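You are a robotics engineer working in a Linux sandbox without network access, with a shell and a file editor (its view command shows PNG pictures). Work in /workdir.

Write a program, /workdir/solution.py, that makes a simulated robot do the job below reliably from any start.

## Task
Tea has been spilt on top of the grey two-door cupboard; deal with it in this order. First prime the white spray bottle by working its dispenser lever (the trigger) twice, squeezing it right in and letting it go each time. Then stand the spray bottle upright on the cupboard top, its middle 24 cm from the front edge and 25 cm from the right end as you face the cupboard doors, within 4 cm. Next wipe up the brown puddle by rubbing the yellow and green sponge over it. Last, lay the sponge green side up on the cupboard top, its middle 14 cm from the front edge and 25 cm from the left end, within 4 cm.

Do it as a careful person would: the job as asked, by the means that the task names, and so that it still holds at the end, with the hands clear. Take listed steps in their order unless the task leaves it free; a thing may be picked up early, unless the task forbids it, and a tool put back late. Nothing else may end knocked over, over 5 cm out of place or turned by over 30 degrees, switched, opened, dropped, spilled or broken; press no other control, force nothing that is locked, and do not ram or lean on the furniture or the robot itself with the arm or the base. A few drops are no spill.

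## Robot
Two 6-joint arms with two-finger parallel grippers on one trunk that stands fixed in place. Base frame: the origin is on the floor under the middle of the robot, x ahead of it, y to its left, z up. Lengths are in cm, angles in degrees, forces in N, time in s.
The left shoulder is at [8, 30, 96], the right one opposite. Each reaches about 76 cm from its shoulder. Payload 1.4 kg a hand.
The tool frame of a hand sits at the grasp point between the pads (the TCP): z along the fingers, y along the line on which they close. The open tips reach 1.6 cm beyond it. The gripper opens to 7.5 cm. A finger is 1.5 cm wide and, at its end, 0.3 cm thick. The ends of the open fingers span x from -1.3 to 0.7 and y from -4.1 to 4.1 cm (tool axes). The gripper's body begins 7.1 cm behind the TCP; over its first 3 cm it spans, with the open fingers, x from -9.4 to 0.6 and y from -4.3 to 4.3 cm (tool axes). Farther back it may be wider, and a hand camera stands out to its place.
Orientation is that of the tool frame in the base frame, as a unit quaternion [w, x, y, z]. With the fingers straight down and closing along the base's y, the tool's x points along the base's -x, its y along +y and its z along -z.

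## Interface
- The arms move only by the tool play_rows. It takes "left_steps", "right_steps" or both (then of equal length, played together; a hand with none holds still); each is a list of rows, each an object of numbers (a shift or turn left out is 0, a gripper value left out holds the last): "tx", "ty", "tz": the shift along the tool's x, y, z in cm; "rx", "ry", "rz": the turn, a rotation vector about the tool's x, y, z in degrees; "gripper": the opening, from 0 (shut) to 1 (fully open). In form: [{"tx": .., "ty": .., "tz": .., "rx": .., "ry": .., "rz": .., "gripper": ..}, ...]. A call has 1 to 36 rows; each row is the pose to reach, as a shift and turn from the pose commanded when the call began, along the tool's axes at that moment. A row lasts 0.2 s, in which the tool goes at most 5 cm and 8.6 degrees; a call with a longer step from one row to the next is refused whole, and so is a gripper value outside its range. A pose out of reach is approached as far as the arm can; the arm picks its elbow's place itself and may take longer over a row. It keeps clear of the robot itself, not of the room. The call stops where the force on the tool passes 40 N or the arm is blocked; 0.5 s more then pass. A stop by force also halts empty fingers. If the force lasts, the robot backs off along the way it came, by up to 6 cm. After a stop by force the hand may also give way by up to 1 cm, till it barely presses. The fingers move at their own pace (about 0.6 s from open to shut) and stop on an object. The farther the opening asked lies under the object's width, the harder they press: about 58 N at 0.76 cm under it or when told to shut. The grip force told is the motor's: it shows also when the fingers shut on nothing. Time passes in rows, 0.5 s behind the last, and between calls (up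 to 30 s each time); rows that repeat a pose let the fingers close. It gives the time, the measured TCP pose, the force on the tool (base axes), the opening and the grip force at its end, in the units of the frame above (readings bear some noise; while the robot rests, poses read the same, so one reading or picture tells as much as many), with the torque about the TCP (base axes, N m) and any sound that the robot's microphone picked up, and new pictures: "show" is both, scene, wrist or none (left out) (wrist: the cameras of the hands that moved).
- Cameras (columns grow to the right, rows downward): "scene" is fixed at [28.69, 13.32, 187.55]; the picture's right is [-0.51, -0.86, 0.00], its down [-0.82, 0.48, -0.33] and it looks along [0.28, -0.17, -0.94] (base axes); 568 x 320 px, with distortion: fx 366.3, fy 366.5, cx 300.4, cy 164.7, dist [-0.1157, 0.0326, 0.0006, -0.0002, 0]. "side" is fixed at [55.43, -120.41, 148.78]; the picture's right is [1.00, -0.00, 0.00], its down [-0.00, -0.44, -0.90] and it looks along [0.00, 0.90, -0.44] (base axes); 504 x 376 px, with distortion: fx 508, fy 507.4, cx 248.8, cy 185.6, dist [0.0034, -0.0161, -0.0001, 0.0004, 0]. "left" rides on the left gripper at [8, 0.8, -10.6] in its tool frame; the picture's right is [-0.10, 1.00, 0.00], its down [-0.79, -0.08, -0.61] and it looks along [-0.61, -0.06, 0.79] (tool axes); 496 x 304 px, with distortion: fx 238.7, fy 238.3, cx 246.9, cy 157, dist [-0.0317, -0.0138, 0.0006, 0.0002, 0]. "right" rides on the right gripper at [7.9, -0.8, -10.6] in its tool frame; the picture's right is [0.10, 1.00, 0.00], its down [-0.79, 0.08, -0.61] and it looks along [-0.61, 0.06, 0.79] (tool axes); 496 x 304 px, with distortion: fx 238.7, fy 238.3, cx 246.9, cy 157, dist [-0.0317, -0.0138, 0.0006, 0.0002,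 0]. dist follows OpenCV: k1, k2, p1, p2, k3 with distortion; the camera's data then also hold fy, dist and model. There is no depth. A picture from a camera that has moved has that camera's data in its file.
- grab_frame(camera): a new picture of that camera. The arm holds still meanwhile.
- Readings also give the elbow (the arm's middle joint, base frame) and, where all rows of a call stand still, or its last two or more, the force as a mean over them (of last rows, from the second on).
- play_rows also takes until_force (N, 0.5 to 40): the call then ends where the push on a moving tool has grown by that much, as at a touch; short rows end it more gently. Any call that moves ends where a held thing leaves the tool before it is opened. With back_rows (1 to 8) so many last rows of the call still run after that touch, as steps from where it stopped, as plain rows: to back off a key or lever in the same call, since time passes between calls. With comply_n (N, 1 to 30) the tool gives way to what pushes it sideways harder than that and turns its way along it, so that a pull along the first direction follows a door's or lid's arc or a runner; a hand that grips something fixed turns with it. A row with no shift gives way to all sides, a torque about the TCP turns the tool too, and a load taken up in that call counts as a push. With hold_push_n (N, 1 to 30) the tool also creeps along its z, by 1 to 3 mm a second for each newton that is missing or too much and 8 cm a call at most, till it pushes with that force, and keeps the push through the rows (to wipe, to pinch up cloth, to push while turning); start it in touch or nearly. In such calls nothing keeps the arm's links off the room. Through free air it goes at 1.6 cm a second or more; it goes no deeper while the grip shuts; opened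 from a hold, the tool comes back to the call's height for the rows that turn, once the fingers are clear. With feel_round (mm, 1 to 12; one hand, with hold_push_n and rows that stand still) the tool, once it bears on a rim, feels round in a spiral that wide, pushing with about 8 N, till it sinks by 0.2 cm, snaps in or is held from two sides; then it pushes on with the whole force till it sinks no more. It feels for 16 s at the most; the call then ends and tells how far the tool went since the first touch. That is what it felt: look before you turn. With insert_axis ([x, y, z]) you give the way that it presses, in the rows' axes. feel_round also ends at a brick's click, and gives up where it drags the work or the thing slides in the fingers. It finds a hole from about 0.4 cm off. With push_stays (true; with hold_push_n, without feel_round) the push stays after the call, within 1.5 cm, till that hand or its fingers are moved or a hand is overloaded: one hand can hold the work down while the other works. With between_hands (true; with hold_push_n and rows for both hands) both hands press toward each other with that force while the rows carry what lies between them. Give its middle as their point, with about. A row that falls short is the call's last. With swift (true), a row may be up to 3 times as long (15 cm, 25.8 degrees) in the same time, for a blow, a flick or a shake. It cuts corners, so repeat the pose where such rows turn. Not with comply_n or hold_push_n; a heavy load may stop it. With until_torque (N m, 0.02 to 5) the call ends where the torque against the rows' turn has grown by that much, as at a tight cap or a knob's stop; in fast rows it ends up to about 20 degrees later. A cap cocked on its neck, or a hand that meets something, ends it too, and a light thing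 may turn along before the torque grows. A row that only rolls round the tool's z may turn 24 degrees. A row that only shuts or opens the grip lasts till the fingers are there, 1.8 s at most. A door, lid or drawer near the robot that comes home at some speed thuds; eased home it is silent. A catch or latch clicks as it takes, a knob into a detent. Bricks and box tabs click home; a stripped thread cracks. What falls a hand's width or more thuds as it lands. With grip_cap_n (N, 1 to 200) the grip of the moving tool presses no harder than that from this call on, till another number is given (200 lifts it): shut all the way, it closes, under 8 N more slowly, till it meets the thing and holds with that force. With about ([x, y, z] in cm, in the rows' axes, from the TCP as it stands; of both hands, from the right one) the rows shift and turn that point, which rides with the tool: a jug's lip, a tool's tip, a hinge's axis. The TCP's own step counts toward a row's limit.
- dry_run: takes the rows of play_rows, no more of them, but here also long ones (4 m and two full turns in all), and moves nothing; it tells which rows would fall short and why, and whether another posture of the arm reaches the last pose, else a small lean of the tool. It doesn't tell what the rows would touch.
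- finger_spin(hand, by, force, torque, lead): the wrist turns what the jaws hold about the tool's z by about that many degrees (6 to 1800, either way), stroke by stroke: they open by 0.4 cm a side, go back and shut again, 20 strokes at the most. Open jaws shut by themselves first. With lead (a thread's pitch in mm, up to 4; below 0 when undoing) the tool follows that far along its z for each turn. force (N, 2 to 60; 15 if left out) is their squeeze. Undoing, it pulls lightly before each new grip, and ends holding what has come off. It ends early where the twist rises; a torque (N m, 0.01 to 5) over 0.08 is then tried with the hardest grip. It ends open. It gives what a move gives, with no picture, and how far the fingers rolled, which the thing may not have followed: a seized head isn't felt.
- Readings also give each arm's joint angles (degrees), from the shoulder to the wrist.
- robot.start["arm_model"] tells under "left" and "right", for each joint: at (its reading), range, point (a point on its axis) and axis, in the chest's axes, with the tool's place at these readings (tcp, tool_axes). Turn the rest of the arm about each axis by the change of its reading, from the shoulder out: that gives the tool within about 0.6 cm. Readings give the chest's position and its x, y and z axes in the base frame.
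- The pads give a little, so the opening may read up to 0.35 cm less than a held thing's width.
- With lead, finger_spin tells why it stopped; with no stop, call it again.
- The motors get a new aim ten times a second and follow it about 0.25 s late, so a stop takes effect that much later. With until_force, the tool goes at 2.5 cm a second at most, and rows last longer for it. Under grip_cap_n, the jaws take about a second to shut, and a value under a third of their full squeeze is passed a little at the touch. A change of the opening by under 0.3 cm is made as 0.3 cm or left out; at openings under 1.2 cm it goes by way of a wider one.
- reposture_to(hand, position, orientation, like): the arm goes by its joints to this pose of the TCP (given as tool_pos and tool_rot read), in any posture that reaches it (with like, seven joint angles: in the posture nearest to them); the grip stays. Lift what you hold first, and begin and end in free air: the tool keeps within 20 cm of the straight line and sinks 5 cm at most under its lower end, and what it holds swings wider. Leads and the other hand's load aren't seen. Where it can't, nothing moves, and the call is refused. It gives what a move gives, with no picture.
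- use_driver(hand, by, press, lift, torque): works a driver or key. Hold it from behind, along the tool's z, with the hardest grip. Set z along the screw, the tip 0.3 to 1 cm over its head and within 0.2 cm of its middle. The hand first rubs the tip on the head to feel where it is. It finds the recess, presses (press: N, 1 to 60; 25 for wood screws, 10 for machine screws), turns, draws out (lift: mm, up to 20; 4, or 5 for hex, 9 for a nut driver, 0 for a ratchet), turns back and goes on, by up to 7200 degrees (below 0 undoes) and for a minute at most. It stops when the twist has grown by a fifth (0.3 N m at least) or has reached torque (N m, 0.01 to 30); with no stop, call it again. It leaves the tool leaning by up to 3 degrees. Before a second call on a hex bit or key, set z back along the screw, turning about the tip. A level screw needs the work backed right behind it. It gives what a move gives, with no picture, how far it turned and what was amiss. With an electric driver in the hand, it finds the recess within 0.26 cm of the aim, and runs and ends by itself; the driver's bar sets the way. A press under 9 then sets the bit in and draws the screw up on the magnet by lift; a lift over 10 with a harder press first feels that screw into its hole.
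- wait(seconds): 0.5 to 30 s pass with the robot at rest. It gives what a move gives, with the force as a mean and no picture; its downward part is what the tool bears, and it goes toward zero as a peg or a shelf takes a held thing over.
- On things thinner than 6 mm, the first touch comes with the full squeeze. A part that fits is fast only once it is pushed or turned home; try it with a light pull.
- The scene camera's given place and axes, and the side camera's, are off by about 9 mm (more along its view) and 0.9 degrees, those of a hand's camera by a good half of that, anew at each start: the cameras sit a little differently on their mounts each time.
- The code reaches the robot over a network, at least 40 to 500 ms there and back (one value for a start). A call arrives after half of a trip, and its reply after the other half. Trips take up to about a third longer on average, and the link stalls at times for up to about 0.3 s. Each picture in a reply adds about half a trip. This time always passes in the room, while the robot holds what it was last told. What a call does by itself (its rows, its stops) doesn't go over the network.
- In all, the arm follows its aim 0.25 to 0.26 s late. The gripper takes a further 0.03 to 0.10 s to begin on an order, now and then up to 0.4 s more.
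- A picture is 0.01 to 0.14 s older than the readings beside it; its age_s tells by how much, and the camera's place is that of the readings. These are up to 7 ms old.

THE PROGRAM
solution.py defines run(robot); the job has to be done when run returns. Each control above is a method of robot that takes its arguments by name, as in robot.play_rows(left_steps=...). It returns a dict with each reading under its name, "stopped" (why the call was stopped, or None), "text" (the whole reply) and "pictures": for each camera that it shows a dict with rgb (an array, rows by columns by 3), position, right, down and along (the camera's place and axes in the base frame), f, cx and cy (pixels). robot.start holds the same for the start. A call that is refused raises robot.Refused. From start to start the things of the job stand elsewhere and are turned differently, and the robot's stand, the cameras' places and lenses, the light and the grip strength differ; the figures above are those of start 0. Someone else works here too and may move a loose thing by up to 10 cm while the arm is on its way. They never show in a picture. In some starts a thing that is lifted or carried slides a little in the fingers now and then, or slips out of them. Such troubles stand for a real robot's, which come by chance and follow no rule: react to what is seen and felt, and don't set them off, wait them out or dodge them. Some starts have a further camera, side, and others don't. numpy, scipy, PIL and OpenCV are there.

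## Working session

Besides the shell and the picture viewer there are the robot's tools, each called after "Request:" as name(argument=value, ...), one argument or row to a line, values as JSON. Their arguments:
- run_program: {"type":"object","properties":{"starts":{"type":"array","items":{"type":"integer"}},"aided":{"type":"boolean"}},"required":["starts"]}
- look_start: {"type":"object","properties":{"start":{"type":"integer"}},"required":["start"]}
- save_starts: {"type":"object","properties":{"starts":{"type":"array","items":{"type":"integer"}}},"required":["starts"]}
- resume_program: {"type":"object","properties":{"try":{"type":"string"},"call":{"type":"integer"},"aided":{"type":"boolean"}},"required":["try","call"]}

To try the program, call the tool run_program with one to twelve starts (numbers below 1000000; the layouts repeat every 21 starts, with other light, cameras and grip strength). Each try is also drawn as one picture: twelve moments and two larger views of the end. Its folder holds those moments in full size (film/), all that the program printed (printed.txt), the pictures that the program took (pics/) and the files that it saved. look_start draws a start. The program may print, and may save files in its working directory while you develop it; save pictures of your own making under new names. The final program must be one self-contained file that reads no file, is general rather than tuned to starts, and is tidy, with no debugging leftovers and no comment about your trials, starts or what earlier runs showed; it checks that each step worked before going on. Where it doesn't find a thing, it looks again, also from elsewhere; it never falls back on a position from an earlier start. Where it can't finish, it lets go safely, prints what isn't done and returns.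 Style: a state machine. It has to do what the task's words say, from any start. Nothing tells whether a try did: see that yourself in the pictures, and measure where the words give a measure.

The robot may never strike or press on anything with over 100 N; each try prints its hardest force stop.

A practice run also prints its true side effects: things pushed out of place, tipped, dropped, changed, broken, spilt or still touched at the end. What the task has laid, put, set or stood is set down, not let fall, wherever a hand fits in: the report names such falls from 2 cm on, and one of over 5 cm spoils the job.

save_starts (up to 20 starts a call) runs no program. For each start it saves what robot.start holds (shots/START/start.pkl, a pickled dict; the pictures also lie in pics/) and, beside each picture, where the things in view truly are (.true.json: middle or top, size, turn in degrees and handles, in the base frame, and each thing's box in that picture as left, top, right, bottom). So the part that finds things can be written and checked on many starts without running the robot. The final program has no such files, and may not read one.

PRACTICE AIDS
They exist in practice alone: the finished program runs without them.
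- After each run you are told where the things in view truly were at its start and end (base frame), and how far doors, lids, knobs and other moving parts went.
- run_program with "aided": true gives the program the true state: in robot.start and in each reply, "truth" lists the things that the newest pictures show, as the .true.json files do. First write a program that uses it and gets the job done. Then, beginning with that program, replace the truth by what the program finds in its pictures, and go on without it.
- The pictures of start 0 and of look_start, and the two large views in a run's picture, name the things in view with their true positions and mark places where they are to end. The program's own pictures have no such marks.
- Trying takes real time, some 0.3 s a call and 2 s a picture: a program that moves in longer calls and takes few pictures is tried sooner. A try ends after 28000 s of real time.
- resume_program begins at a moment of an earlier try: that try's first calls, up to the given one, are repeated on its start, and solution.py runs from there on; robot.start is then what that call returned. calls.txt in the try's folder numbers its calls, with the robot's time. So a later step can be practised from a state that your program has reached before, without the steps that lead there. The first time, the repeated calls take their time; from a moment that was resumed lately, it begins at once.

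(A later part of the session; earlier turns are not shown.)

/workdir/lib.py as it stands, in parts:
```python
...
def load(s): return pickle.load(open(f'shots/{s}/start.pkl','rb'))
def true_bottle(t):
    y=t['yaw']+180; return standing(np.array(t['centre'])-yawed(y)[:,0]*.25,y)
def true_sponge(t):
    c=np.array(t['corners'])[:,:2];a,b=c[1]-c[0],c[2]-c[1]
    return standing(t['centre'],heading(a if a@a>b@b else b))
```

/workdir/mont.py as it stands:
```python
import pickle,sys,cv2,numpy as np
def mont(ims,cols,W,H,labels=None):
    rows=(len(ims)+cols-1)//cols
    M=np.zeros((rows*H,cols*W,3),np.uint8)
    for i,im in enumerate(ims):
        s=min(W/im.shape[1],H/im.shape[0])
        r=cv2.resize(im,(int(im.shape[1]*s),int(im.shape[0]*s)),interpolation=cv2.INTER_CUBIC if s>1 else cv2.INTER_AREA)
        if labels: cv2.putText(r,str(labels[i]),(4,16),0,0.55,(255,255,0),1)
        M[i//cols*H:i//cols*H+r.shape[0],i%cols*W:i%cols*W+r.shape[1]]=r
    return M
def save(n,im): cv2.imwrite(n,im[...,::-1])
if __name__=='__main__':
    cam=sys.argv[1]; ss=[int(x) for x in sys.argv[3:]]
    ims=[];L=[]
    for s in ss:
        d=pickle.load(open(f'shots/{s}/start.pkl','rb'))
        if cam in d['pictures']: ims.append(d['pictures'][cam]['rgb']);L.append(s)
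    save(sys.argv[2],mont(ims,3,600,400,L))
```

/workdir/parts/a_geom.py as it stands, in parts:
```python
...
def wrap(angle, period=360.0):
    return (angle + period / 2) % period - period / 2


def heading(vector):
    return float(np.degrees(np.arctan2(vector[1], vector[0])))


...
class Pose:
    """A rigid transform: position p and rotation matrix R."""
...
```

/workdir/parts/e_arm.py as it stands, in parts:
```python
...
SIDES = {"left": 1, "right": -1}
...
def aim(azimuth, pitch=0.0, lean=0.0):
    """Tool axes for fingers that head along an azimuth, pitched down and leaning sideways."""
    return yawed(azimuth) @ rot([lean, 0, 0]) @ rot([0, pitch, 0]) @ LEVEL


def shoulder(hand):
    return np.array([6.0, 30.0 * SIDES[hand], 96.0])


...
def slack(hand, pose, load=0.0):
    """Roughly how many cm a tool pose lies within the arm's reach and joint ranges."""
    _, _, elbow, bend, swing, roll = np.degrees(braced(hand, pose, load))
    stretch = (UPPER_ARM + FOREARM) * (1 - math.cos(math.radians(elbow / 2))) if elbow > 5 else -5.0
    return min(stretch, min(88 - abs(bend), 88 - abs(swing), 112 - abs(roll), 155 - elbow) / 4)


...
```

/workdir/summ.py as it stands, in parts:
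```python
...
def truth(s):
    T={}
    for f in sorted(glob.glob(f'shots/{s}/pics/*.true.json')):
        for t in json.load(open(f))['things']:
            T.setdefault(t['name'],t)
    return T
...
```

```bash
cd /workdir && cat parts/h_hands.py parts/i_job.py
```

```text
# ---------------------------------------------------------------- handling things

PARKED = {hand: Pose([41.0, 36.0 * side, 108.0], aim(0)) for hand, side in SIDES.items()}
CARRY_HEIGHT = 2.4
RISE_PER_NEWTON = 1.3
RUBBING_FORCE = 4.0


class Hands:
    """The two arms, of which one at a time works, holding one thing at most."""

    def __init__(self, robot, scene):
        self.scene = scene
        self.arms = {hand: Arm(robot, hand) for hand in SIDES}
        self.thing = self.hold = None
        self.engaged = set()

    @property
    def arm(self):
        return self.arms[self.hold.hand]

    def travel(self, arm, target):
        arm.move(*self.scene.obstacles().way(arm.hand, arm.pose, target, HAND_SKIN, 6.0))

    def park(self, arm):
        """Draws the fingers straight out of what they were at, and takes the arm aside."""
        if arm in self.engaged:
            self.engaged.discard(arm)
            ahead = yawed(heading(arm.pose.R[:, 2]))[:, 0]
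            low = arm.pose.p[2] < TOP_Z + 12
            ways = [arm.pose.shifted(back * (0.6 * low * UP - ahead)) for back in (11, 8, 5)]
            arm.move(next((way for way in ways if slack(arm.hand, way) > LEAST_SLACK), ways[-1]),
                     speed=8.0, load=0.0)
        if np.linalg.norm(arm.pose.p - PARKED[arm.hand].p) > 3:
            self.travel(arm, PARKED[arm.hand])
        if arm.width < FULL_OPENING - 0.3:
            arm.grip(FULL_OPENING)

    def other_views(self, height, pitch):
        """Pictures of the top from elsewhere: the side camera, if any, and each hand."""
        if "side" in self.scene.views:
            yield self.scene.look("side")
        for (hand, side), (aside, azimuth) in itertools.product(SIDES.items(), ((22, 10), (14, 25))):
            yield self.look_from(self.arms[hand],
                                 Pose([41, aside * side, height], aim(-azimuth * side, pitch)))

    def look_from(self, arm, pose):
        self.travel(arm, pose)
        view = arm.look()
        view.balance_on(self.scene.top.plan().points[::4, ::4])
        self.park(arm)
        return view

    def locate(self, thing):
        if not self.scene.survey(thing):
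            finds = (thing.find(view, self.scene.top) for view in self.other_views(*thing.lookout))
            found = next(filter(None, finds), None)
            if found is None:
                raise Setback(f"the {thing.name} is not to be seen")
            self.scene.places[thing] = found
        return self.scene.places[thing]

    def sight(self, arm, thing, expected, leeway):
        """A thing's place by the hand's camera, which has to be near the expected one."""
        place = thing.at_hand(arm.look(), expected)
        self.scene.note_near(thing, place)
        if place is None or gap(place.p, expected.p) > leeway or abs(wrap(place.yaw - expected.yaw)) > 25:
            raise Setback(f"the {thing.name} is not where it was")
        return place

    def line_up(self, arm, thing, place, station, leeway=2.5):
        """Steers by the hand's camera till the hand is at a station in the thing's frame."""
        for _ in range(4):
            place = self.sight(arm, thing, place, leeway)
            target = place @ station
            error = (target.p - arm.pose.p) @ yawed(heading(target.R[:, 2]))
            if (np.abs(error) < np.array([0.4, 0.25, 0.3]) * max(1, gap(station.p, (0, 0)) / 7) ** 3).all():
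                break
            self.step(arm, target)
        return place

    def step(self, arm, target):
        if slack(arm.hand, target) < LEAST_SLACK / 2:
            raise Setback("the hand can't follow")
        arm.move(target, speed=7.0, fine=True)
        arm.settle(target, 0.4, 2)

    def approach(self, thing, hold):
        """Brings the open hand through a hold's stations; gives the thing's place as it sees it."""
        arm, place = self.arms[hold.hand], self.scene.places[thing]
        stations = [station for station in hold.stations
                    if slack(arm.hand, place @ station) > 2 * LEAST_SLACK]
        self.travel(arm, place @ stations[0])
        self.engaged.add(arm)
        place = self.sight(arm, thing, place, 3.0 if self.scene.aligned else 5.0)
        for station in stations:
            self.step(arm, place @ station)
            place = self.line_up(arm, thing, place, station)
        return place

    def pick_up(self, thing, hold):
        arm = self.arms[hold.hand]
        place = self.approach(thing, hold)
        if thing.opening < FULL_OPENING:
            arm.grip(thing.opening)
        self.step(arm, place @ hold.tool)
        arm.grip(thing.closing)
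        rest = standing(place.p, place.yaw)
        self.thing, self.hold = thing, replace(hold, tool=rest.inverse() @ arm.pose)
        self.check_grip()
        raised, load = arm.pose.shifted(CARRY_HEIGHT * UP), hold.weight / 2
        while load < 16:
            arm.move(raised, speed=5.0, load=load)
            missing = raised.p[2] - arm.pose.p[2]
            if missing < 0.8:
                return
            load += missing / RISE_PER_NEWTON
        raise Setback(f"the {thing.name} does not lift")

    def check_grip(self):
        least, most = self.thing.held_widths
        if not least < self.arm.width < most or self.arm.squeeze < 3:
            raise Setback(f"the {self.thing.name} is not in the fingers")

    def carry(self, place):
        """Carries the held thing to just above a place, in stages that keep its height."""
        arm = self.arm
        skin = np.vstack([HAND_SKIN, self.hold.tool.inverse().apply(self.thing.skin)])
        end = (place @ self.hold.tool).shifted(CARRY_HEIGHT * UP)
        start = arm.pose.shifted((end.p - arm.pose.p) * UP)
        for corner in self.scene.obstacles(self.thing).way(arm.hand, start, end, skin):
            stages = math.ceil(travel_time(start, corner, 8.0))
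            for stage in range(stages):
                arm.move(start.blend(corner, (stage + 1) / stages), speed=8.0, fine=True)
                self.check_grip()
            start = corner
        arm.settle(end, 1.0, 2)

    def put_down(self):
        """Lowers the held thing where it is till the top bears it, lets go and parks."""
        arm, thing, tool = self.arm, self.thing, self.hold.tool
        self.thing = self.hold = None
        if arm.squeeze > 3 and arm.width > 1:
            place = arm.pose @ tool.inverse()
            rest = standing(place.p, place.yaw) @ tool
            arm.move(rest.shifted(-UP), speed=2.5, fine=True)
            arm.move(rest, speed=2.5, load=-1.5)
            arm.move(arm.pose, load=0.0)
            self.scene.note_near(thing, arm.pose @ tool.inverse())
            arm.grip(arm.width + 0.6)
        else:
            self.scene.note_near(thing, None)
        arm.grip(thing.opening)
        self.park(arm)

    def choose_hold(self, thing, uses):
        """The best of the useful holds; where none is in reach, the thing is first set where one is."""
        for _ in range(3):
            place, obstacles = self.locate(thing), self.scene.obstacles(thing)
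            _, hold = best_hold(uses, place, obstacles)
            if hold:
                return hold
            self.set_aside(thing, [(best_hold(uses, spot, obstacles)[0], spot)
                                   for spot in self.scene.free_places(thing)])
        raise Setback(f"the {thing.name} does not come within reach")

    def set_aside(self, thing, spots):
        """Moves a thing to the best of some (cost, place) pairs."""
        place, obstacles = self.scene.places[thing], self.scene.obstacles(thing)
        takes = {hold: strain(hold, place, obstacles) for hold in thing.holds}
        options = []
        for cost, spot in spots:
            if cost < math.inf:
                effort, hold = best_hold(takes, spot, obstacles)
                options.append((cost + effort + gap(spot.p, place.p) / 10, (hold, spot)))
        _, choice = cheapest(options)
        if choice is None:
            raise Setback(f"the {thing.name} is out of reach")
        self.pick_up(thing, choice[0])
        self.carry(choice[1])
        self.put_down()

    def deliver(self, thing, goal):
        """Brings a thing to a goal, by way of the other hand if need be."""
        obstacles = self.scene.obstacles(thing)
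        ends = [(short + 8 / obstacles.room(place.apply(thing.skin)), place)
                for short, yaw in itertools.product((0.0, 1.2), range(0, 360, 15))
                for place in [standing(goal() - [short, 0, 0], yaw)]]
        endings = {hold: cheapest((cost + strain(hold, end, obstacles), end) for cost, end in ends)
                   for hold in thing.holds + [self.hold] if hold}
        uses = {hold: endings[hold][0] for hold in thing.holds}
        planned_goal, hold = goal(), self.hold
        if hold and endings[hold][1] is None:
            _, spot = cheapest((strain(hold, spot, obstacles) + best_hold(uses, spot, obstacles)[0], spot)
                               for place in self.scene.free_places(thing)
                               for spot in (place, standing(place.p, place.yaw + 180))
                               if strain(hold, spot, obstacles) < math.inf)
            if spot:
                self.carry(spot)
            self.put_down()
        if self.hold is None:
            hold = self.choose_hold(thing, uses)
            self.pick_up(thing, hold)
        self.carry(endings[hold][1].shifted(goal() - planned_goal))
        self.put_down()

    def rub(self, stain):
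        """Rubs the held sponge to and fro over a stain, and lifts it off."""
        arm, tool = self.arm, self.hold.tool
        lanes = rubbing_lanes(self.hold, stain, self.scene.top, self.scene.obstacles(PAD))
        if not lanes:
            raise Setback("the sponge does not reach the tea")
        self.carry(lanes[0][0])
        arm.move(lanes[0][0] @ tool, speed=4.0, load=-RUBBING_FORCE)
        for lane in 2 * lanes:
            arm.move(*[place @ tool for place in lane + lane[::-1]], speed=8.0)
            self.check_grip()
        arm.move(arm.pose.shifted(CARRY_HEIGHT * UP), speed=4.0, load=0.5)

    def inspect(self, spot):
        """Takes the sponge aside and looks at a spot of the top with the free hand."""
        side, pivot = SIDES[self.hold.hand], shoulder(self.hold.hand)
        self.carry(self.hold.straight_out(gap(spot, pivot) - 10, heading(spot - pivot) + 14 * side))
        self.scene.note_near(PAD, self.arm.pose @ self.hold.tool.inverse())
        free = next(arm for arm in self.arms.values() if arm is not self.arm)
        azimuth = heading(spot - shoulder(free.hand))
        poses = [Pose(spot + 16 * UP - short * yawed(azimuth)[:, 0], aim(azimuth, 55))
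                 for short in range(16, 40, 2)]
        return self.look_from(free, max(poses, key=lambda pose: min(slack(free.hand, pose), 2)))


# ---------------------------------------------------------------- the job

STROKES = 2
GOALS = {SPRAY: (24.0, 25.0), PAD: (14.0, TOP_LENGTH - 25.0)}  # from the front, from the right
NEAR_ENOUGH = 2.5
MOST_VISITS = 7


class State(Enum):
    PREPARE = auto()
    PRIME = auto()
    STAND_BOTTLE = auto()
    FIND_TEA = auto()
    WIPE = auto()
    LAY_SPONGE = auto()
    REVIEW = auto()
    DONE = auto()
    GIVEN_UP = auto()


class Job:
    """The state machine. Each state has a method of its name that gives the next state."""

    def __init__(self, robot):
        self.robot = robot
        self.scene = Scene(robot)
        self.hands = Hands(robot, self.scene)
        self.strokes = 0
        self.wiped = False

    def prepare(self):
        for arm in self.hands.arms.values():
            self.hands.park(arm)
            for azimuth in (0, 20, -20, 35):
                if azimuth:
                    arm.move(Pose(PARKED[arm.hand].p, aim(-azimuth * SIDES[arm.hand])))
                if arm.calibrate():
                    break
        for camera in sorted(self.scene.views):
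            self.scene.look(camera)
            self.scene.top = find_top(self.scene.views[camera])
            if self.scene.top:
                self.note_tea()
                return State.PRIME
        raise Setback("the cupboard top is not to be seen")

    def prime(self):
        hold = self.hands.choose_hold(SPRAY, dict.fromkeys(TRIGGER_HOLDS, 0.0))
        arm = self.hands.arms[hold.hand]
        place = self.hands.approach(SPRAY, hold)
        while self.strokes < STROKES:
            clicked = "click" in arm.grip(0.0)
            right_in = arm.width < 5.6 and (clicked or arm.width > 4.0)
            arm.grip(FULL_OPENING)
            if not right_in:
                raise Setback("the trigger did not go right in")
            self.strokes += 1
            place = self.hands.line_up(arm, SPRAY, place, hold.tool)
        self.hands.park(arm)
        return State.STAND_BOTTLE

    def stand_bottle(self):
        if self.at_goal(SPRAY):
            return State.FIND_TEA
        site = self.goal(SPRAY) + drum(6.0, 0.0, SPONGE_HEIGHT)
        if self.scene.survey(PAD) and self.scene.obstacles(SPRAY).room(site) < 1:
            self.hands.set_aside(PAD, [(0.0, spot) for spot in self.scene.free_places(PAD, [site])])
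        else:
            self.hands.deliver(SPRAY, lambda: self.goal(SPRAY))
        return State.STAND_BOTTLE

    def find_tea(self):
        self.note_tea()
        views = self.hands.other_views(*PAD.lookout)
        while not len(self.scene.stain):
            view = next(views, None)
            if view is None:
                raise Setback("the tea is not to be seen")
            self.note_tea(view)
        return State.WIPE

    def wipe(self):
        middle = self.scene.stain.mean(axis=0)
        if self.hands.thing is not PAD:
            obstacles = Obstacles([])
            places = [(short / 2, standing(middle - short * yawed(yaw)[:, 0], yaw + end))
                      for short in (0, 1.5, 3) for end in (0, 180)
                      for yaw in [heading(middle - shoulder(hand)) for hand in SIDES]]
            uses = {hold: min(cost + strain(hold, place, obstacles) for cost, place in places)
                    for hold in FLAT_HOLDS}
            self.hands.pick_up(PAD, self.hands.choose_hold(PAD, uses))
        self.hands.rub(self.scene.stain)
        wet = Obstacles([self.scene.stain])
        left = [patch for patch in self.scene.tea(self.hands.inspect(middle)) if wet.room(patch) < 7]
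        self.scene.stain = np.vstack([np.empty((0, 3)), *left])
        self.wiped = not left
        return State.LAY_SPONGE if self.wiped else State.WIPE

    def lay_sponge(self):
        if self.hands.thing is None and self.at_goal(PAD):
            return State.REVIEW
        self.hands.deliver(PAD, lambda: self.goal(PAD))
        return State.LAY_SPONGE

    def review(self):
        if self.at_goal(SPRAY):
            return State.DONE
        self.hands.deliver(SPRAY, lambda: self.goal(SPRAY))
        return State.LAY_SPONGE

    def goal(self, thing):
        return self.scene.top.place(*GOALS[thing])

    def at_goal(self, thing):
        place = self.hands.locate(thing)
        return gap(place.p, self.goal(thing)) < NEAR_ENOUGH

    def note_tea(self, view=None):
        for thing in (SPRAY, PAD) if view is None else ():
            self.scene.survey(thing)
        puddles = [patch for patch in self.scene.tea(view or self.scene.look()) if len(patch) > 130]
        self.scene.stain = np.vstack([self.scene.stain, *puddles[:1]])

    def let_go(self):
        """Sets down what is held and takes both hands clear."""
        for _ in range(3):
            try:
                if self.hands.thing:
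                    self.hands.put_down()
                for arm in self.hands.arms.values():
                    if arm.width < SPRAY.opening - 0.3:
                        arm.grip(FULL_OPENING)
                    self.hands.park(arm)
                return
            except (Setback, self.robot.Refused):
                continue

    def report(self, reason):
        def placed(thing):
            return thing in self.scene.places and gap(self.scene.places[thing].p, self.goal(thing)) < 4

        steps = {"priming the spray bottle": self.strokes >= STROKES,
                 "standing the spray bottle in its place": placed(SPRAY),
                 "wiping up the tea": self.wiped,
                 "laying the sponge in its place": placed(PAD)}
        undone = ", ".join(step for step, done in steps.items() if not done)
        print(f"Stopped because {reason}. Not done: {undone or 'the last check'}.")

    def run(self):
        state, visits, reason = State.PREPARE, Counter(), ""
        while state not in (State.DONE, State.GIVEN_UP):
            visits[state] += 1
            if visits[state] > MOST_VISITS:
                self.let_go()
                self.report(reason)
                state = State.GIVEN_UP
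                continue
            try:
                state, reason = getattr(self, state.name.lower())(), "a step did not succeed"
            except (Setback, self.robot.Refused) as setback:
                reason = str(setback)
                self.let_go()


def run(robot):
    Job(robot).run()
```

```bash
cd /workdir && cat dev.py b.sh sm.sh lg.sh lib.py tn.py vm.py sub.py; ls; ls runs | tail -8
```

```text
# ---- dev wrapper
import pickle as _pk, traceback as _tb
np.set_printoptions(precision=2,suppress=True,linewidth=200)
_LOG=[]
def dbg(*a):
    with open('log.txt','a') as f: print(*a,file=f)
class _Spy:
    def __init__(s,r): s.r=r; s.start=r.start; s.Refused=r.Refused; s.n=0; s.T={}; s.last=r.start; s.note(r.start)
    def note(s,out):
        for t in out.get('truth') or []: s.T[t['name']]=t
    def __getattr__(s,name):
        def call(**kw):
            s.n+=1
            try: out=getattr(s.r,name)(**kw)
            except s.r.Refused as e: dbg('  #%d REFUSED'%s.n,name,e); raise
            s.note(out)
            if name=='grab_frame':
                c=kw['camera']; p=dict(out['pictures'][c]); p['rgb']=cv2.imencode('.png',p['rgb'])[1]
                _LOG.append(dict(n=s.n,cam=c,pic=p,read={k:v for k,v in s.last.items() if k not in('pictures','truth','arm_model')},truth=out.get('truth')))
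                dbg('  #%d pic %s'%(s.n,c))
            elif 'left_tool_pos' in out:
                s.last=out
                for h in ('left','right'):
                    if h+'_steps' in kw or kw.get('hand')==h:
                        q=out[h+'_tool_rot'];R=Rotation.from_quat([*q[1:],q[0]]).as_matrix()
                        dbg('  #%d t%.1f %s n%d'%(s.n,out['time_s'],h[0].upper(),len(kw.get(h+'_steps',[]))),out[h+'_tool_pos'],'az%.0f p%.0f'%(heading(R[:,2]),-np.degrees(np.arcsin(R[2,2]))),'F',out[h+'_wrist_force'],'w',out[h+'_width'],out[h+'_finger_force'],{k:v for k,v in kw.items() if 'steps' not in k} or '',out['stopped'] or '',
                            {k:v for k,v in out.items() if not k.startswith(('left','right','chest','stopped')) and k not in('text','pictures','truth','stopped','time_s')} or '')
            return out
        return call
_run=run
def run(robot):
    global SPY
    SPY=_Spy(robot)
    try: _run(SPY)
    except Exception: dbg(_tb.format_exc()); raise
    finally: _pk.dump(_LOG,open('log.pkl','wb'))
def tB():
    t=SPY.T['spray bottle'];y=t['yaw']+180; return standing(np.array(t['centre'])-yawed(y)[:,0]*.25,y)
def tS():
    t=SPY.T['sponge'];c=np.array(t['corners'])[:,:2];a,b=c[1]-c[0],c[2]-c[1]
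    return standing(t['centre'],heading(a if a@a>b@b else b))
def _P(p): return 'None' if p is None else '(%.1f %.1f %.1f y%.0f)'%(*p.p,p.yaw)
def _T():
    o=''
    if 'spray bottle' in SPY.T: t=SPY.T['spray bottle']; o+=' trueB(%.1f %.1f foot%.1f y%.0f t%.0f)'%(*t['centre'][:2],t['foot_top_z'][0],wrap(t['yaw']+180),t['tilt'])
    if 'sponge' in SPY.T: t=SPY.T['sponge']; o+=' trueS(%.1f %.1f %.1f top%.1f y%.0f)'%(*t['centre'],t['top_z'],wrap(tS().yaw,180))
    return o
def _wrap(c,n,pre=None,post=None):
    f=getattr(c,n)
    def g(*a,**k):
        if pre: dbg(pre(*a,**k))
        r=f(*a,**k)
        if post: dbg(post(r,*a))
        return r
    setattr(c,n,g)
for _s in list(State):
    if hasattr(Job,_s.name.lower()): _wrap(Job,_s.name.lower(),lambda j,n=_s.name:'== '+n)
_wrap(Setback,'__init__',lambda e,m:'!! '+str(m))
_wrap(Scene,'survey',None,lambda r,s,t:'survey %s %s shift %s top %s'%(t.name,_P(r),s.shift[:2],s.top.place(20,40)[:2])+_T())
_wrap(Scene,'note_near',lambda s,t,p:'near %s %s'%(t.name,_P(p))+_T())
_wrap(Scene,'tea',None,lambda r,*a:'tea '+' '.join('%.1f@%.1f,%.1f'%(len(p)/16,*p.mean(0)[:2]) for p in r[:6]))
_wrap(Arm,'calibrate',None,lambda r,a:'cal %s %s'%(r,a.mount_shift))
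def _H(h,t,o):
    T=h.scene.places[t]@o.tool
    return 'approach %s %s psi%.0f az%.0f pitch%.0f lean%.0f slack%.1f'%(t.name,o.hand,heading(o.tool.R[:,2]),heading(T.R[:,2]),-np.degrees(np.arcsin(T.R[2,2])),np.degrees(np.arcsin(T.R[2,1])),slack(o.hand,T,o.weight))
_wrap(Hands,'approach',_H)
_wrap(Hands,'carry',lambda h,p:'carry to %s load %.1f'%(_P(p),h.arm.load))
_acc=accepted
def accepted(m,q):
    b=best(m)
    if not b or b[0].quality<max(q,0.95*(q>.5)): dbg('   quality',b and round(b[0].quality,2),b and _P(b[0].pose))
    return _acc(m,q)
cat parts/[a-w]_*.py dev.py > solution.py; python -c "import solution"; rm -rf __pycache__
#!/bin/bash
for s in "$@"; do d=$(ls -d runs/*_start$s | tail -1); echo "--- $d"; awk '/^  #/{n=$1} /^==/{printf "%s ", substr($2,1,5)} /^!!|REFUSED|^Trace|Error/{print n,$0} /^approach/{printf "[%s %s %s %s] ", substr($(NF-5),1,1),$(NF-4),$(NF-2),$NF}' $d/log.txt | cut -c1-400; echo; done
#!/bin/bash
# lg.sh start from to
d=$(ls -d runs/*_start$1 | tail -1); [ -d "$1" ] && d=$1
awk -v a=${2:-0} -v b=${3:-9999} '/^  #/{n=substr($1,2)+0} n>=a&&n<=b&&!/ pic /' $d/log.txt | sed -e 's/F \[[^]]*, \([-0-9.]*\)\]/Fz \1/; s/[][,]//g; s/  */ /g'
import pickle,glob,time,sys,os
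exec(''.join(open(f).read() for f in sorted(glob.glob('/workdir/parts/[a-w]_*.py'))))
from mont import *
from summ import truth
np.set_printoptions(precision=2,suppress=True,linewidth=200)
def q2R(q): return Rotation.from_quat([*q[1:],q[0]]).as_matrix()
def load(s): return pickle.load(open(f'shots/{s}/start.pkl','rb'))
def true_bottle(t):
    y=t['yaw']+180; return standing(np.array(t['centre'])-yawed(y)[:,0]*.25,y)
def true_sponge(t):
    c=np.array(t['corners'])[:,:2];a,b=c[1]-c[0],c[2]-c[1]
    return standing(t['centre'],heading(a if a@a>b@b else b))
# replay near fits on logged pictures with perturbed truth as expectation
from lib import *
from vl import getlog
from multiprocessing import Pool
cv2.setNumThreads(1)
def job(d):
    rng=np.random.default_rng(0);cal={};out=[]
    for e in getlog(d):
        h=e['cam']
        if h not in SIDES:continue
        v=View(e['pic']);tool=Pose(e['read'][h+'_tool_pos'],q2R(e['read'][h+'_tool_rot']))
        if h not in cal: cal[h]=find_fingers(v,tool);continue
        if e['read'][h+'_width']<7.2: continue
        v.pose=v.pose.shifted(tool.R@cal[h][0]);v.clear=cal[h][1];A=yawed(heading(tool.R[:,2]));T={t['name']:t for t in e['truth']}
        if tool.R[2,2]>-.3 and 'spray bottle' in T: X=true_bottle(T['spray bottle']);f=bottle_at_hand;k=0
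        elif tool.p[2]<92 and 'sponge' in T: X=true_sponge(T['sponge']);f=sponge_at_hand;k=1
        else: continue
        g=gap(X.p,tool.p);sc=2 if g>11 else .7;t0=time.time()
        m=f(v,Pose(X.p+rng.normal(size=3)*[sc,sc,0],X.R@yawed(rng.normal()*(8 if g>11 else 2))))
        out.append((d,e['n'],k,g,tool.p[2],wrap(X.yaw-heading(tool.R[:,2])),time.time()-t0,m and np.r_[(m.p-X.p)@A,(rotvec(m.R@X.R.T)@A)[[0,2]]]))
    return out
R=sum(Pool(8).map(job,sys.argv[1:]),[])
for k in (0,1):
    E=np.array([r[-1] for r in R if r[2]==k and r[-1] is not None]);print(k,len(E),E.mean(0),E.std(0),np.mean([r[-2] for r in R if r[2]==k]))
for r in R:
    if r[-1] is None or abs(r[-1][:3]).max()>2.6 or abs(r[-1][4])>10: print(r[0][5:],*r[1:3],np.array(r[3:6]).round(),r[-1])
# vm.py run:n,n run:n ...   (hand pictures are turned upright)
from vl import *
ims=[];lab=[]
for a in sys.argv[1:]:
    d,ns=a.split(':');d=sorted(glob.glob('runs/*_start'+d))[-1] if d.isdigit() else 'runs/'+d
    for e in getlog(d):
        if str(e['n']) in ns.split(','): ims.append(e['pic']['rgb'][::-1,::-1].copy() if e['cam'] in('left','right') else e['pic']['rgb']);lab.append(d.split('start')[1]+':%d'%e['n'])
c=1 if len(ims)==1 else 2 if len(ims) in(2,4) else 3;W=[0,600,420,340][c]
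save('v/l.png',mont(ims,c,W,int(W*.62),lab))
def sub(f,a,b,n=1):
    s=open(f).read(); assert s.count(a)>=1,('MISSING',a); assert n==0 or s.count(a)==n,('MANY',a); open(f,'w').write(s.replace(a,b))
b.sh
cal1.py
cal2.py
cam.py
dev.py
e1.py
e2.py
lg.sh
lib.py
mont.py
p1.py
p2.py
p3.py
parts
pics
runs
shots
sm.sh
solution.py
start0
sub.py
summ.py
t1.py
t2.py
t3.py
t4.py
t5.py
th.py
tn.py
ts.py
tv.py
v
vl.py
vm.py
007_start13
008_start12
009_start12
009_start13
010_start0
010_start1
010_start12
010_start13
```

```bash
cd /workdir && OMP_NUM_THREADS=1 python tn.py runs/010* ; ./lg.sh 12 95 135; cat vl.py
```

```text
0 77 [-0.44  0.13  0.18 -0.53 -0.19] [1.07 0.84 1.02 1.84 4.88] 0.3268032318506485
1 50 [ 1.05  0.14 -1.16  0.88  1.3 ] [ 2.15  0.51  1.17  3.21 29.71] 0.16917269706726074
010_start0 54 0 [ 10. 100.  -2.] [-1.99  1.45  0.81  2.79 12.67]
010_start0 98 1 [  14.   90. -180.] [ 1.4   1.82 -1.98  6.01 15.61]
010_start0 100 1 [  13.   88. -174.] [ 2.39  0.93 -2.84  5.02 11.29]
010_start0 147 1 [16. 89. 14.] [ 7.73  0.02 -2.97  1.15 73.9 ]
010_start0 152 1 [17. 90.  1.] [ 1.88  0.8  -0.71  4.05 13.76]
010_start0 162 1 [16. 90.  1.] [ 2.13  0.82 -0.88  3.31 14.71]
010_start0 167 1 [16. 90.  1.] [ 2.65  0.89 -1.01  5.06 15.51]
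010_start0 172 1 [16. 90.  1.] [ 1.73  0.82 -0.74  3.86 13.43]
010_start1 36 0 [  1.  99. -91.] None
010_start12 36 0 [19. 99. 16.] [ 3.4  -0.9   0.92 -2.4  -2.48]
010_start12 79 1 [13. 89.  1.] [ 7.37  0.81 -4.91 -1.42 88.53]
010_start12 81 1 [12. 88.  5.] [  1.65  -0.61  -2.09  -5.05 -14.65]
010_start12 128 1 [13. 86.  1.] [  5.52   0.33  -3.82   1.69 -86.32]
010_start13 42 0 [14. 99. -3.] [-0.88 -0.15  0.78 -1.77 16.47]
010_start13 55 0 [  5. 100. -12.] [-1.02 -0.59  0.83 -2.57 11.49]
010_start13 88 1 [14. 90.  0.] [  1.95  -0.92  -0.84  -4.95 -11.49]
010_start13 90 1 [12. 89. -1.] [ 6.85  0.06 -2.87 -2.42 88.95]
010_start13 136 1 [ 14.  89. 176.] [  6.19  -1.17  -4.79  -1.08 -94.89]
010_start13 138 1 [ 12.  87. 166.] [  4.7    0.77  -3.52   0.65 -69.22]
 #95 t148.2 R n7 65.82 -15.0 84.38 az14 p46 Fz -0.2 w 3.48 10.3 
 #96 t150.8 R n9 65.27 -15.09 81.75 az14 p48 Fz 4.2 w 3.48 10.8 
 #97 t155.6 R n20 65.36 -12.87 81.66 az19 p46 Fz 3.7 w 3.48 10.9 
 #98 t160.7 R n21 62.86 -14.11 81.69 az18 p47 Fz 3.5 w 3.48 10.9 
 #99 t166.5 R n24 66.31 -13.07 81.74 az18 p45 Fz 1.7 w 3.48 11.0 
 #100 t171.5 R n21 64.98 -13.32 81.72 az18 p47 Fz 4.7 w 3.48 10.9 
 #101 t176.5 R n21 63.22 -13.34 81.62 az19 p46 Fz 3.4 w 3.48 10.8 
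 #102 t182.2 R n24 66.21 -13.15 81.71 az18 p46 Fz 2.4 w 3.48 10.9 
 #103 t184.8 R n9 65.92 -13.2 83.09 az18 p47 Fz -1.4 w 3.48 10.4 
carry to (57.1 -24.0 80.0 y6) load 0.5
 #104 t187.0 R n7 60.14 -15.62 84.75 az16 p46 Fz -1.7 w 3.48 9.9 
 #105 t189.3 R n7 54.1 -18.78 84.26 az14 p46 Fz -1.0 w 3.48 9.6 
 #106 t191.6 R n7 47.82 -21.37 84.3 az13 p46 Fz -1.6 w 3.48 10.2 
 #107 t193.6 R n6 52.6 -22.62 85.04 az10 p45 Fz 0.2 w 3.48 10.8 
 #108 t195.6 R n6 57.54 -24.14 84.16 az7 p46 Fz 0.3 w 3.48 9.9 
near sponge (57.3 -24.1 82.3 y6) trueB(74.5 -20.9 foot80.0 y21 t0) trueS(57.6 -24.1 83.7 top85.6 y4)
 #109 t199.1 L n13 50.02 0.81 96.03 az-33 p54 Fz -4.0 w 7.49 0.1 
 #111 t203.0 L n13 40.98 35.91 108.29 az-0 p0 Fz 2.2 w 7.49 0.1 
tea 
== LAY_SPONGE
carry to (58.5 1.4 80.0 y0) load 0.5
 #112 t205.4 R n6 57.81 -18.11 84.24 az5 p46 Fz 0.3 w 3.48 9.8 
 #113 t207.7 R n7 57.99 -11.37 84.28 az3 p47 Fz -0.5 w 3.48 9.8 
 #114 t209.7 R n6 58.63 -5.06 84.27 az2 p47 Fz -1.2 w 3.48 9.7 
 #115 t211.9 R n6 58.54 1.42 84.54 az0 p46 Fz -0.6 w 3.48 9.8 
 #116 t214.7 R n10 59.05 1.68 82.13 az1 p45 Fz 4.0 w 3.48 10.2 
 #117 t216.5 R n5 58.98 1.66 82.07 az1 p45 Fz 0.8 w 3.48 10.5 
 #118 t218.3 R n5 59.12 1.64 82.34 az1 p45 Fz 1.3 w 3.48 11.1 
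near sponge (58.9 1.7 80.5 y-0) trueB(74.5 -20.9 foot80.0 y21 t0) trueS(59.2 1.5 81.7 top83.5 y-3)
 #119 t219.8 R n2 59.12 1.69 82.27 az1 p45 Fz 0.9 w 4.22 7.6 
 #120 t221.8 R n2 59.11 1.66 82.27 az1 p45 Fz -0.1 w 7.49 0.0 
 #121 t224.8 R n11 48.4 1.58 88.32 az1 p45 Fz -2.5 w 7.49 0.0 
 #122 t228.5 R n14 40.82 -36.02 107.88 az-0 p1 Fz 0.0 w 7.49 0.1 
survey sponge (58.9 1.7 80.0 y-0) shift -1.93 -0.97 top 69.54 -5.55 trueB(74.5 -20.9 foot80.0 y21 t0) trueS(59.2 1.5 81.6 top83.2 y-1)
approach sponge left psi0 az-0 pitch47 lean0 slack4.7
 #124 t232.5 L n13 46.28 1.87 89.68 az0 p46 Fz 1.9 w 7.49 0.1 
near sponge (59.5 1.4 77.3 y-1) trueB(74.5 -20.9 foot80.0 y21 t0) trueS(59.2 1.5 81.6 top83.2 y-1)
 #126 t234.9 L n5 46.22 1.58 87.05 az-2 p47 Fz 1.0 w 7.49 0.1 
 #127 t236.5 L n4 46.18 1.74 86.48 az-1 p48 Fz 2.4 w 7.49 0.0 
near sponge (59.2 1.6 77.9 y-1) trueB(74.5 -20.9 foot80.0 y21 t0) trueS(59.2 1.5 81.6 top83.2 y-1)
 #129 t239.4 L n7 50.8 2.0 83.08 az-0 p47 Fz 0.6 w 7.49 0.2 
 #130 t241.1 L n4 51.45 1.73 83.4 az-2 p47 Fz 0.9 w 7.49 0.1 
near sponge (59.2 1.9 78.7 y1) trueB(74.5 -20.9 foot80.0 y21 t0) trueS(59.2 1.5 81.6 top83.2 y-1)
 #132 t243.4 L n4 51.38 1.71 83.66 az-0 p47 Fz -1.7 w 7.49 0.0 
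 #133 t245.1 L n4 51.25 1.86 83.88 az1 p47 Fz -0.6 w 7.49 0.2 
near sponge (59.0 1.3 78.6 y-5) trueB(74.5 -20.9 foot80.0 y21 t0) trueS(59.2 1.5 81.6 top83.2 y-1)
 #135 t247.4 L n4 51.73 1.43 82.69 az-5 p46 Fz 1.5 w 7.49 0.0 
import sys,pickle,cv2,glob
from mont import *
def getlog(d):
    L=pickle.load(open(d+'/log.pkl','rb'))
    for e in L:
        if e['pic']['rgb'].ndim<3: e['pic']['rgb']=cv2.imdecode(e['pic']['rgb'],1)
    return L
if __name__=='__main__':
    L=getlog(sorted(glob.glob('runs/*_start'+sys.argv[1]))[-1] if sys.argv[1].isdigit() else sys.argv[1]); ns=[int(x) for x in sys.argv[2:]]
    L=[e for e in L if not ns or e['n'] in ns]
    c=1 if len(L)==1 else 2 if len(L) in(2,4) else 3
    W=[0,700,500,400][c]
    save('v/l.png',mont([e['pic']['rgb'] for e in L],c,W,int(W*.62),[e['n'] for e in L]))
```

```bash
cd /workdir && python vm.py 12:79,81,128 0:98,147 13:136
```

```text
(no output)
```

View /workdir/v/l.png

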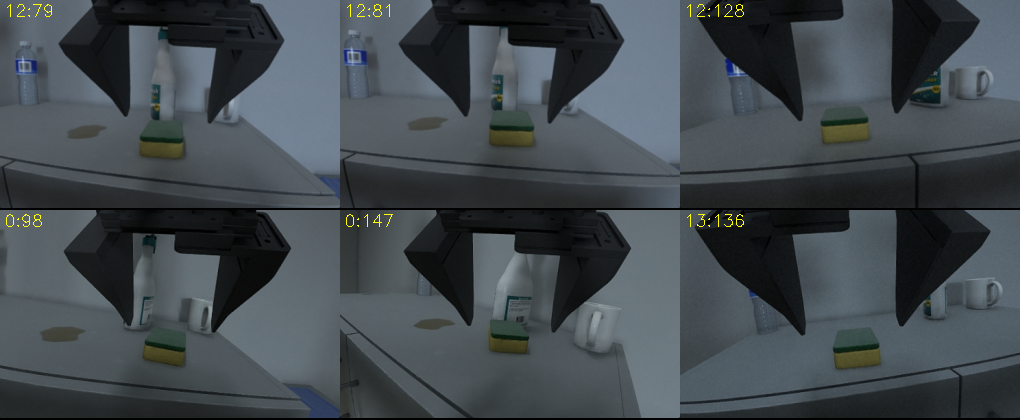

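```bash
cd /workdir && cat summ.py | head -20; cat > t6.py <<'E'
from lib import *
for s in list(range(20))+[23,28,40,44,49,61]:
    T=truth(s); S=true_sponge(T['sponge']);B=true_bottle(T['spray bottle'])
    cup=[v for k,v in T.items() if 'cupboard' in k][0]
    o='%2d cup %s S %s y%4.0f '%(s,np.array(cup.get('centre'))[:2],S.p[:2].round(1),wrap(S.yaw,180))
    for h in SIDES:
        d=S.p-shoulder(h); o+=' %s r%.0f dev%4.0f'%(h[0],np.hypot(*d[:2]),wrap(S.yaw-heading(d),180))
    o+=' | B %s y%4.0f'%(B.p[:2].round(1),B.yaw)
    print(o)
E
python t6.py
```

```text
import pickle,json,glob,sys,os
import numpy as np
def truth(s):
    T={}
    for f in sorted(glob.glob(f'shots/{s}/pics/*.true.json')):
        for t in json.load(open(f))['things']:
            T.setdefault(t['name'],t)
    return T
if __name__=='__main__':
  for s in sorted(int(x) for x in os.listdir('shots')):
    d=pickle.load(open(f'shots/{s}/start.pkl','rb'))
    T=truth(s)
    p=d['pictures']
    print('==',s,'chest',d['chest position'],'L',d['left_tool_pos'],'R',d['right_tool_pos'],'scene',p['scene']['position'],p['scene']['rgb'].shape,p['scene']['f'],'side',p['side']['position'] if 'side' in p else None, 'hand',p['left']['rgb'].shape,p['left']['f'])
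    for n,t in T.items():
        print('    ',{k:v for k,v in t.items() if k not in('box','moves','now','tilt')})Traceback (most recent call last):
  File "/workdir/t6.py", line 5, in <module>
    o='%2d cup %s S %s y%4.0f '%(s,np.array(cup.get('centre'))[:2],S.p[:2].round(1),wrap(S.yaw,180))
                                   ~~~~~~~~~~~~~~~~~~~~~~~~~~~^^^^
IndexError: too many indices for array: array is 0-dimensional, but 1 were indexed
```

```bash
cd /workdir && cat > t6.py <<'E'
from lib import *
for s in list(range(20))+[23,28,40,44,49,61]:
    T=truth(s); S=true_sponge(T['sponge']);B=true_bottle(T['spray bottle'])
    o='%2d S %s y%4.0f '%(s,S.p[:2].round(1),wrap(S.yaw,180))
    for h in SIDES:
        d=S.p-shoulder(h); o+=' %s r%.0f dev%4.0f'%(h[0],np.hypot(*d[:2]),wrap(S.yaw-heading(d),180))
    o+=' | B %s y%4.0f'%(B.p[:2].round(1),B.yaw)
    print(o)
print({k:(v.get('centre') or v.get('top')) for k,v in T.items()})
E
python t6.py
```

```text
 0 S [ 60.3 -21.6] y -10  l r75 dev  34 r r55 dev -18 | B [60.1 18.1] y  59
 1 S [ 63.3 -24.2] y -29  l r79 dev  14 r r58 dev -35 | B [65.1 15.5] y-152
 2 S [ 53.3 -26.7] y -90  l r74 dev -40 r r47 dev  86 | B [58.9  6.9] y 119
 3 S [ 56.6 -22. ] y  27  l r73 dev  73 r r51 dev  18 | B [59.3 13.4] y 106
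 4 S [ 62.1 -20.2] y  76  l r75 dev -62 r r57 dev  66 | B [62.2 14.7] y  46
 5 S [ 59.9 -23.2] y  -6  l r76 dev  38 r r54 dev -14 | B [55.9  5.9] y 104
 6 S [ 57.4 -28.4] y  70  l r78 dev -62 r r51 dev  68 | B [59.1  8.8] y  45
 7 S [ 61.1 -19.8] y -79  l r74 dev -37 r r56 dev -90 | B [59.1 11.1] y-108
 8 S [ 60.2 -22.3] y  66  l r75 dev -70 r r55 dev  58 | B [54.6 16.8] y 160
 9 S [ 60.1 -25.7] y  81  l r78 dev -53 r r54 dev  77 | B [60.3 13.1] y  82
10 S [ 56.8 -24.6] y  36  l r75 dev  83 r r51 dev  30 | B [60.2 17.3] y  89
11 S [ 58.4 -26. ] y -59  l r77 dev -12 r r53 dev -64 | B [63.3 13.3] y -56
12 S [ 59.3 -24. ] y   5  l r76 dev  51 r r54 dev  -1 | B [60.3  8.8] y  35
13 S [ 58.1 -37.9] y  27  l r86 dev  79 r r53 dev  35 | B [54.2  2.9] y  11
14 S [ 57.1 -14.8] y  35  l r68 dev  76 r r53 dev  18 | B [55.  17.1] y   7
15 S [ 64.3 -27.2] y  10  l r82 dev  54 r r58 dev   7 | B [60.5 15.4] y  23
16 S [ 57.6 -32.4] y  65  l r81 dev -65 r r52 dev  68 | B [57.3  8. ] y 126
17 S [ 63.1 -25.9] y  10  l r80 dev  54 r r57 dev   6 | B [60.7  9.1] y  10
18 S [ 61.6 -21.6] y -50  l r76 dev  -7 r r56 dev -59 | B [60.1 13.8] y -85
19 S [ 63.4 -33.3] y  85  l r85 dev -47 r r57 dev  88 | B [63.   6.1] y -50
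23 S [ 53.3 -26.7] y -90  l r74 dev -40 r r47 dev  86 | B [58.9  6.9] y 119
28 S [ 61.1 -19.8] y -79  l r74 dev -37 r r56 dev -90 | B [59.1 11.1] y-108
40 S [ 63.4 -33.3] y  85  l r85 dev -47 r r57 dev  88 | B [63.   6.1] y -50
44 S [ 53.3 -26.7] y -90  l r74 dev -40 r r47 dev  86 | B [58.9  6.9] y 119
49 S [ 61.1 -19.8] y -79  l r74 dev -37 r r56 dev -90 | B [59.1 11.1] y-108
61 S [ 63.4 -33.3] y  85  l r85 dev -47 r r57 dev  88 | B [63.   6.1] y -50
{'spray bottle trigger': [65.5, 3.1, 102.5], 'spray bottle': [63.2, 5.9, 93.5], 'supply cupboard top': [74.8, -10.0, 80.0], 'sponge': [63.4, -33.3, 81.6]}
```

```bash
cd /workdir && cat > t7.py <<'E'
from lib import *
h='right'
for dev in (50,65,78,90):
  print('dev',dev)
  for pitch in (41,47,55,65,75,85):
    o='  p%d '%pitch
    for lean in (0,-6,-10,-15,-20):
        ok=[r for r in np.arange(40,70,.5) if slack(h,Pose(shoulder(h)*[1,1,0]+[r,0,82.6],aim(dev,pitch,lean)))>1.0]
        o+=' l%d:%s'%(lean,'%.0f-%.1f'%(ok[0],ok[-1]) if ok else '  --   ')
    print(o)
E
python t7.py; python - <<'E'
import pickle
d=pickle.load(open('/workdir/shots/0/start.pkl','rb'))
print([j['range'] for j in d['arm_model']['right']['joints']] if 'joints' in d['arm_model']['right'] else d['arm_model']['right'])
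E
```

```text
dev 50
  p41  l0:40-61.5 l-6:40-63.0 l-10:40-64.5 l-15:40-66.0 l-20:40-67.0
  p47  l0:40-60.0 l-6:40-62.0 l-10:40-63.0 l-15:40-64.5 l-20:40-66.0
  p55  l0:40-58.0 l-6:40-60.0 l-10:40-61.0 l-15:40-62.5 l-20:40-64.5
  p65  l0:40-55.0 l-6:40-57.0 l-10:40-58.5 l-15:40-60.0 l-20:40-62.0
  p75  l0:40-52.5 l-6:40-54.5 l-10:40-55.5 l-15:40-57.5 l-20:40-59.0
  p85  l0:40-49.5 l-6:40-51.5 l-10:40-53.0 l-15:40-54.5 l-20:40-56.0
dev 65
  p41  l0:40-57.5 l-6:40-59.5 l-10:40-61.0 l-15:40-63.0 l-20:40-64.5
  p47  l0:40-56.5 l-6:40-59.0 l-10:40-60.5 l-15:40-62.0 l-20:40-64.0
  p55  l0:40-55.5 l-6:40-57.5 l-10:40-59.0 l-15:40-61.0 l-20:40-63.0
  p65  l0:40-53.5 l-6:40-56.0 l-10:40-57.5 l-15:40-59.5 l-20:40-61.5
  p75  l0:40-52.0 l-6:40-54.5 l-10:40-56.0 l-15:40-58.0 l-20:40-60.0
  p85  l0:40-50.0 l-6:40-52.5 l-10:40-54.0 l-15:40-56.0 l-20:40-58.0
dev 78
  p41  l0:40-53.0 l-6:40-55.5 l-10:40-57.0 l-15:40-59.0 l-20:40-61.0
  p47  l0:40-53.0 l-6:40-55.5 l-10:40-57.0 l-15:40-59.0 l-20:40-61.0
  p55  l0:40-53.0 l-6:40-55.5 l-10:40-57.0 l-15:40-59.0 l-20:40-61.0
  p65  l0:40-52.0 l-6:40-55.0 l-10:40-56.5 l-15:40-58.5 l-20:40-61.0
  p75  l0:40-51.5 l-6:40-54.0 l-10:40-56.0 l-15:40-58.0 l-20:40-60.0
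  p85  l0:40-50.5 l-6:40-53.0 l-10:40-55.0 l-15:40-57.0 l-20:40-59.0
dev 90
  p41  l0:46-48.5 l-6:48-51.5 l-10:50-53.0 l-15:50-55.0 l-20:52-57.0
  p47  l0:40-50.0 l-6:40-52.0 l-10:40-54.0 l-15:40-56.0 l-20:40-58.0
  p55  l0:40-50.5 l-6:40-53.0 l-10:40-54.5 l-15:40-56.5 l-20:40-59.0
  p65  l0:40-51.0 l-6:40-53.5 l-10:40-55.0 l-15:40-57.5 l-20:40-59.5
  p75  l0:40-51.0 l-6:40-53.5 l-10:40-55.5 l-15:40-57.5 l-20:40-60.0
  p85  l0:40-51.0 l-6:40-53.5 l-10:40-55.5 l-15:40-57.5 l-20:40-60.0
{'at': [0.11, 26.74, 0.0, 93.33, 59.77, 90.38, -0.18], 'range': [[-148.0, 173.0], [-88.0, 118.0], [0.0, 0.0], [2.0, 175.0], [-88.0, 88.0], [2.0, 178.0], [-118.0, 118.0]], 'point': [[6.0, -30.0, -4.09], [8.0, -29.99, 0.0], [8.0, -29.99, 0.0], [19.88, -29.97, 23.58], [44.09, -29.92, 16.49], [48.06, -29.92, 9.11], [44.12, -29.95, 5.56]], 'axis': [[0.0, 0.0, 1.0], [-0.0019, 1.0, 0.0], [0.0, 0.0, 0.0], [-0.0019, 1.0, 0.0], [-0.0019, 1.0, 0.0], [-1.0, -0.0019, -0.0029], [0.0029, -0.0066, -1.0]], 'slides': [False, False, False, False, False, False, False], 'tcp': [39.76, -30.06, -7.55], 'tool_axes': [[-1.0, -0.0051, -0.0029], [-0.0051, 1.0, -0.0066], [0.0029, -0.0066, -1.0]]}
```

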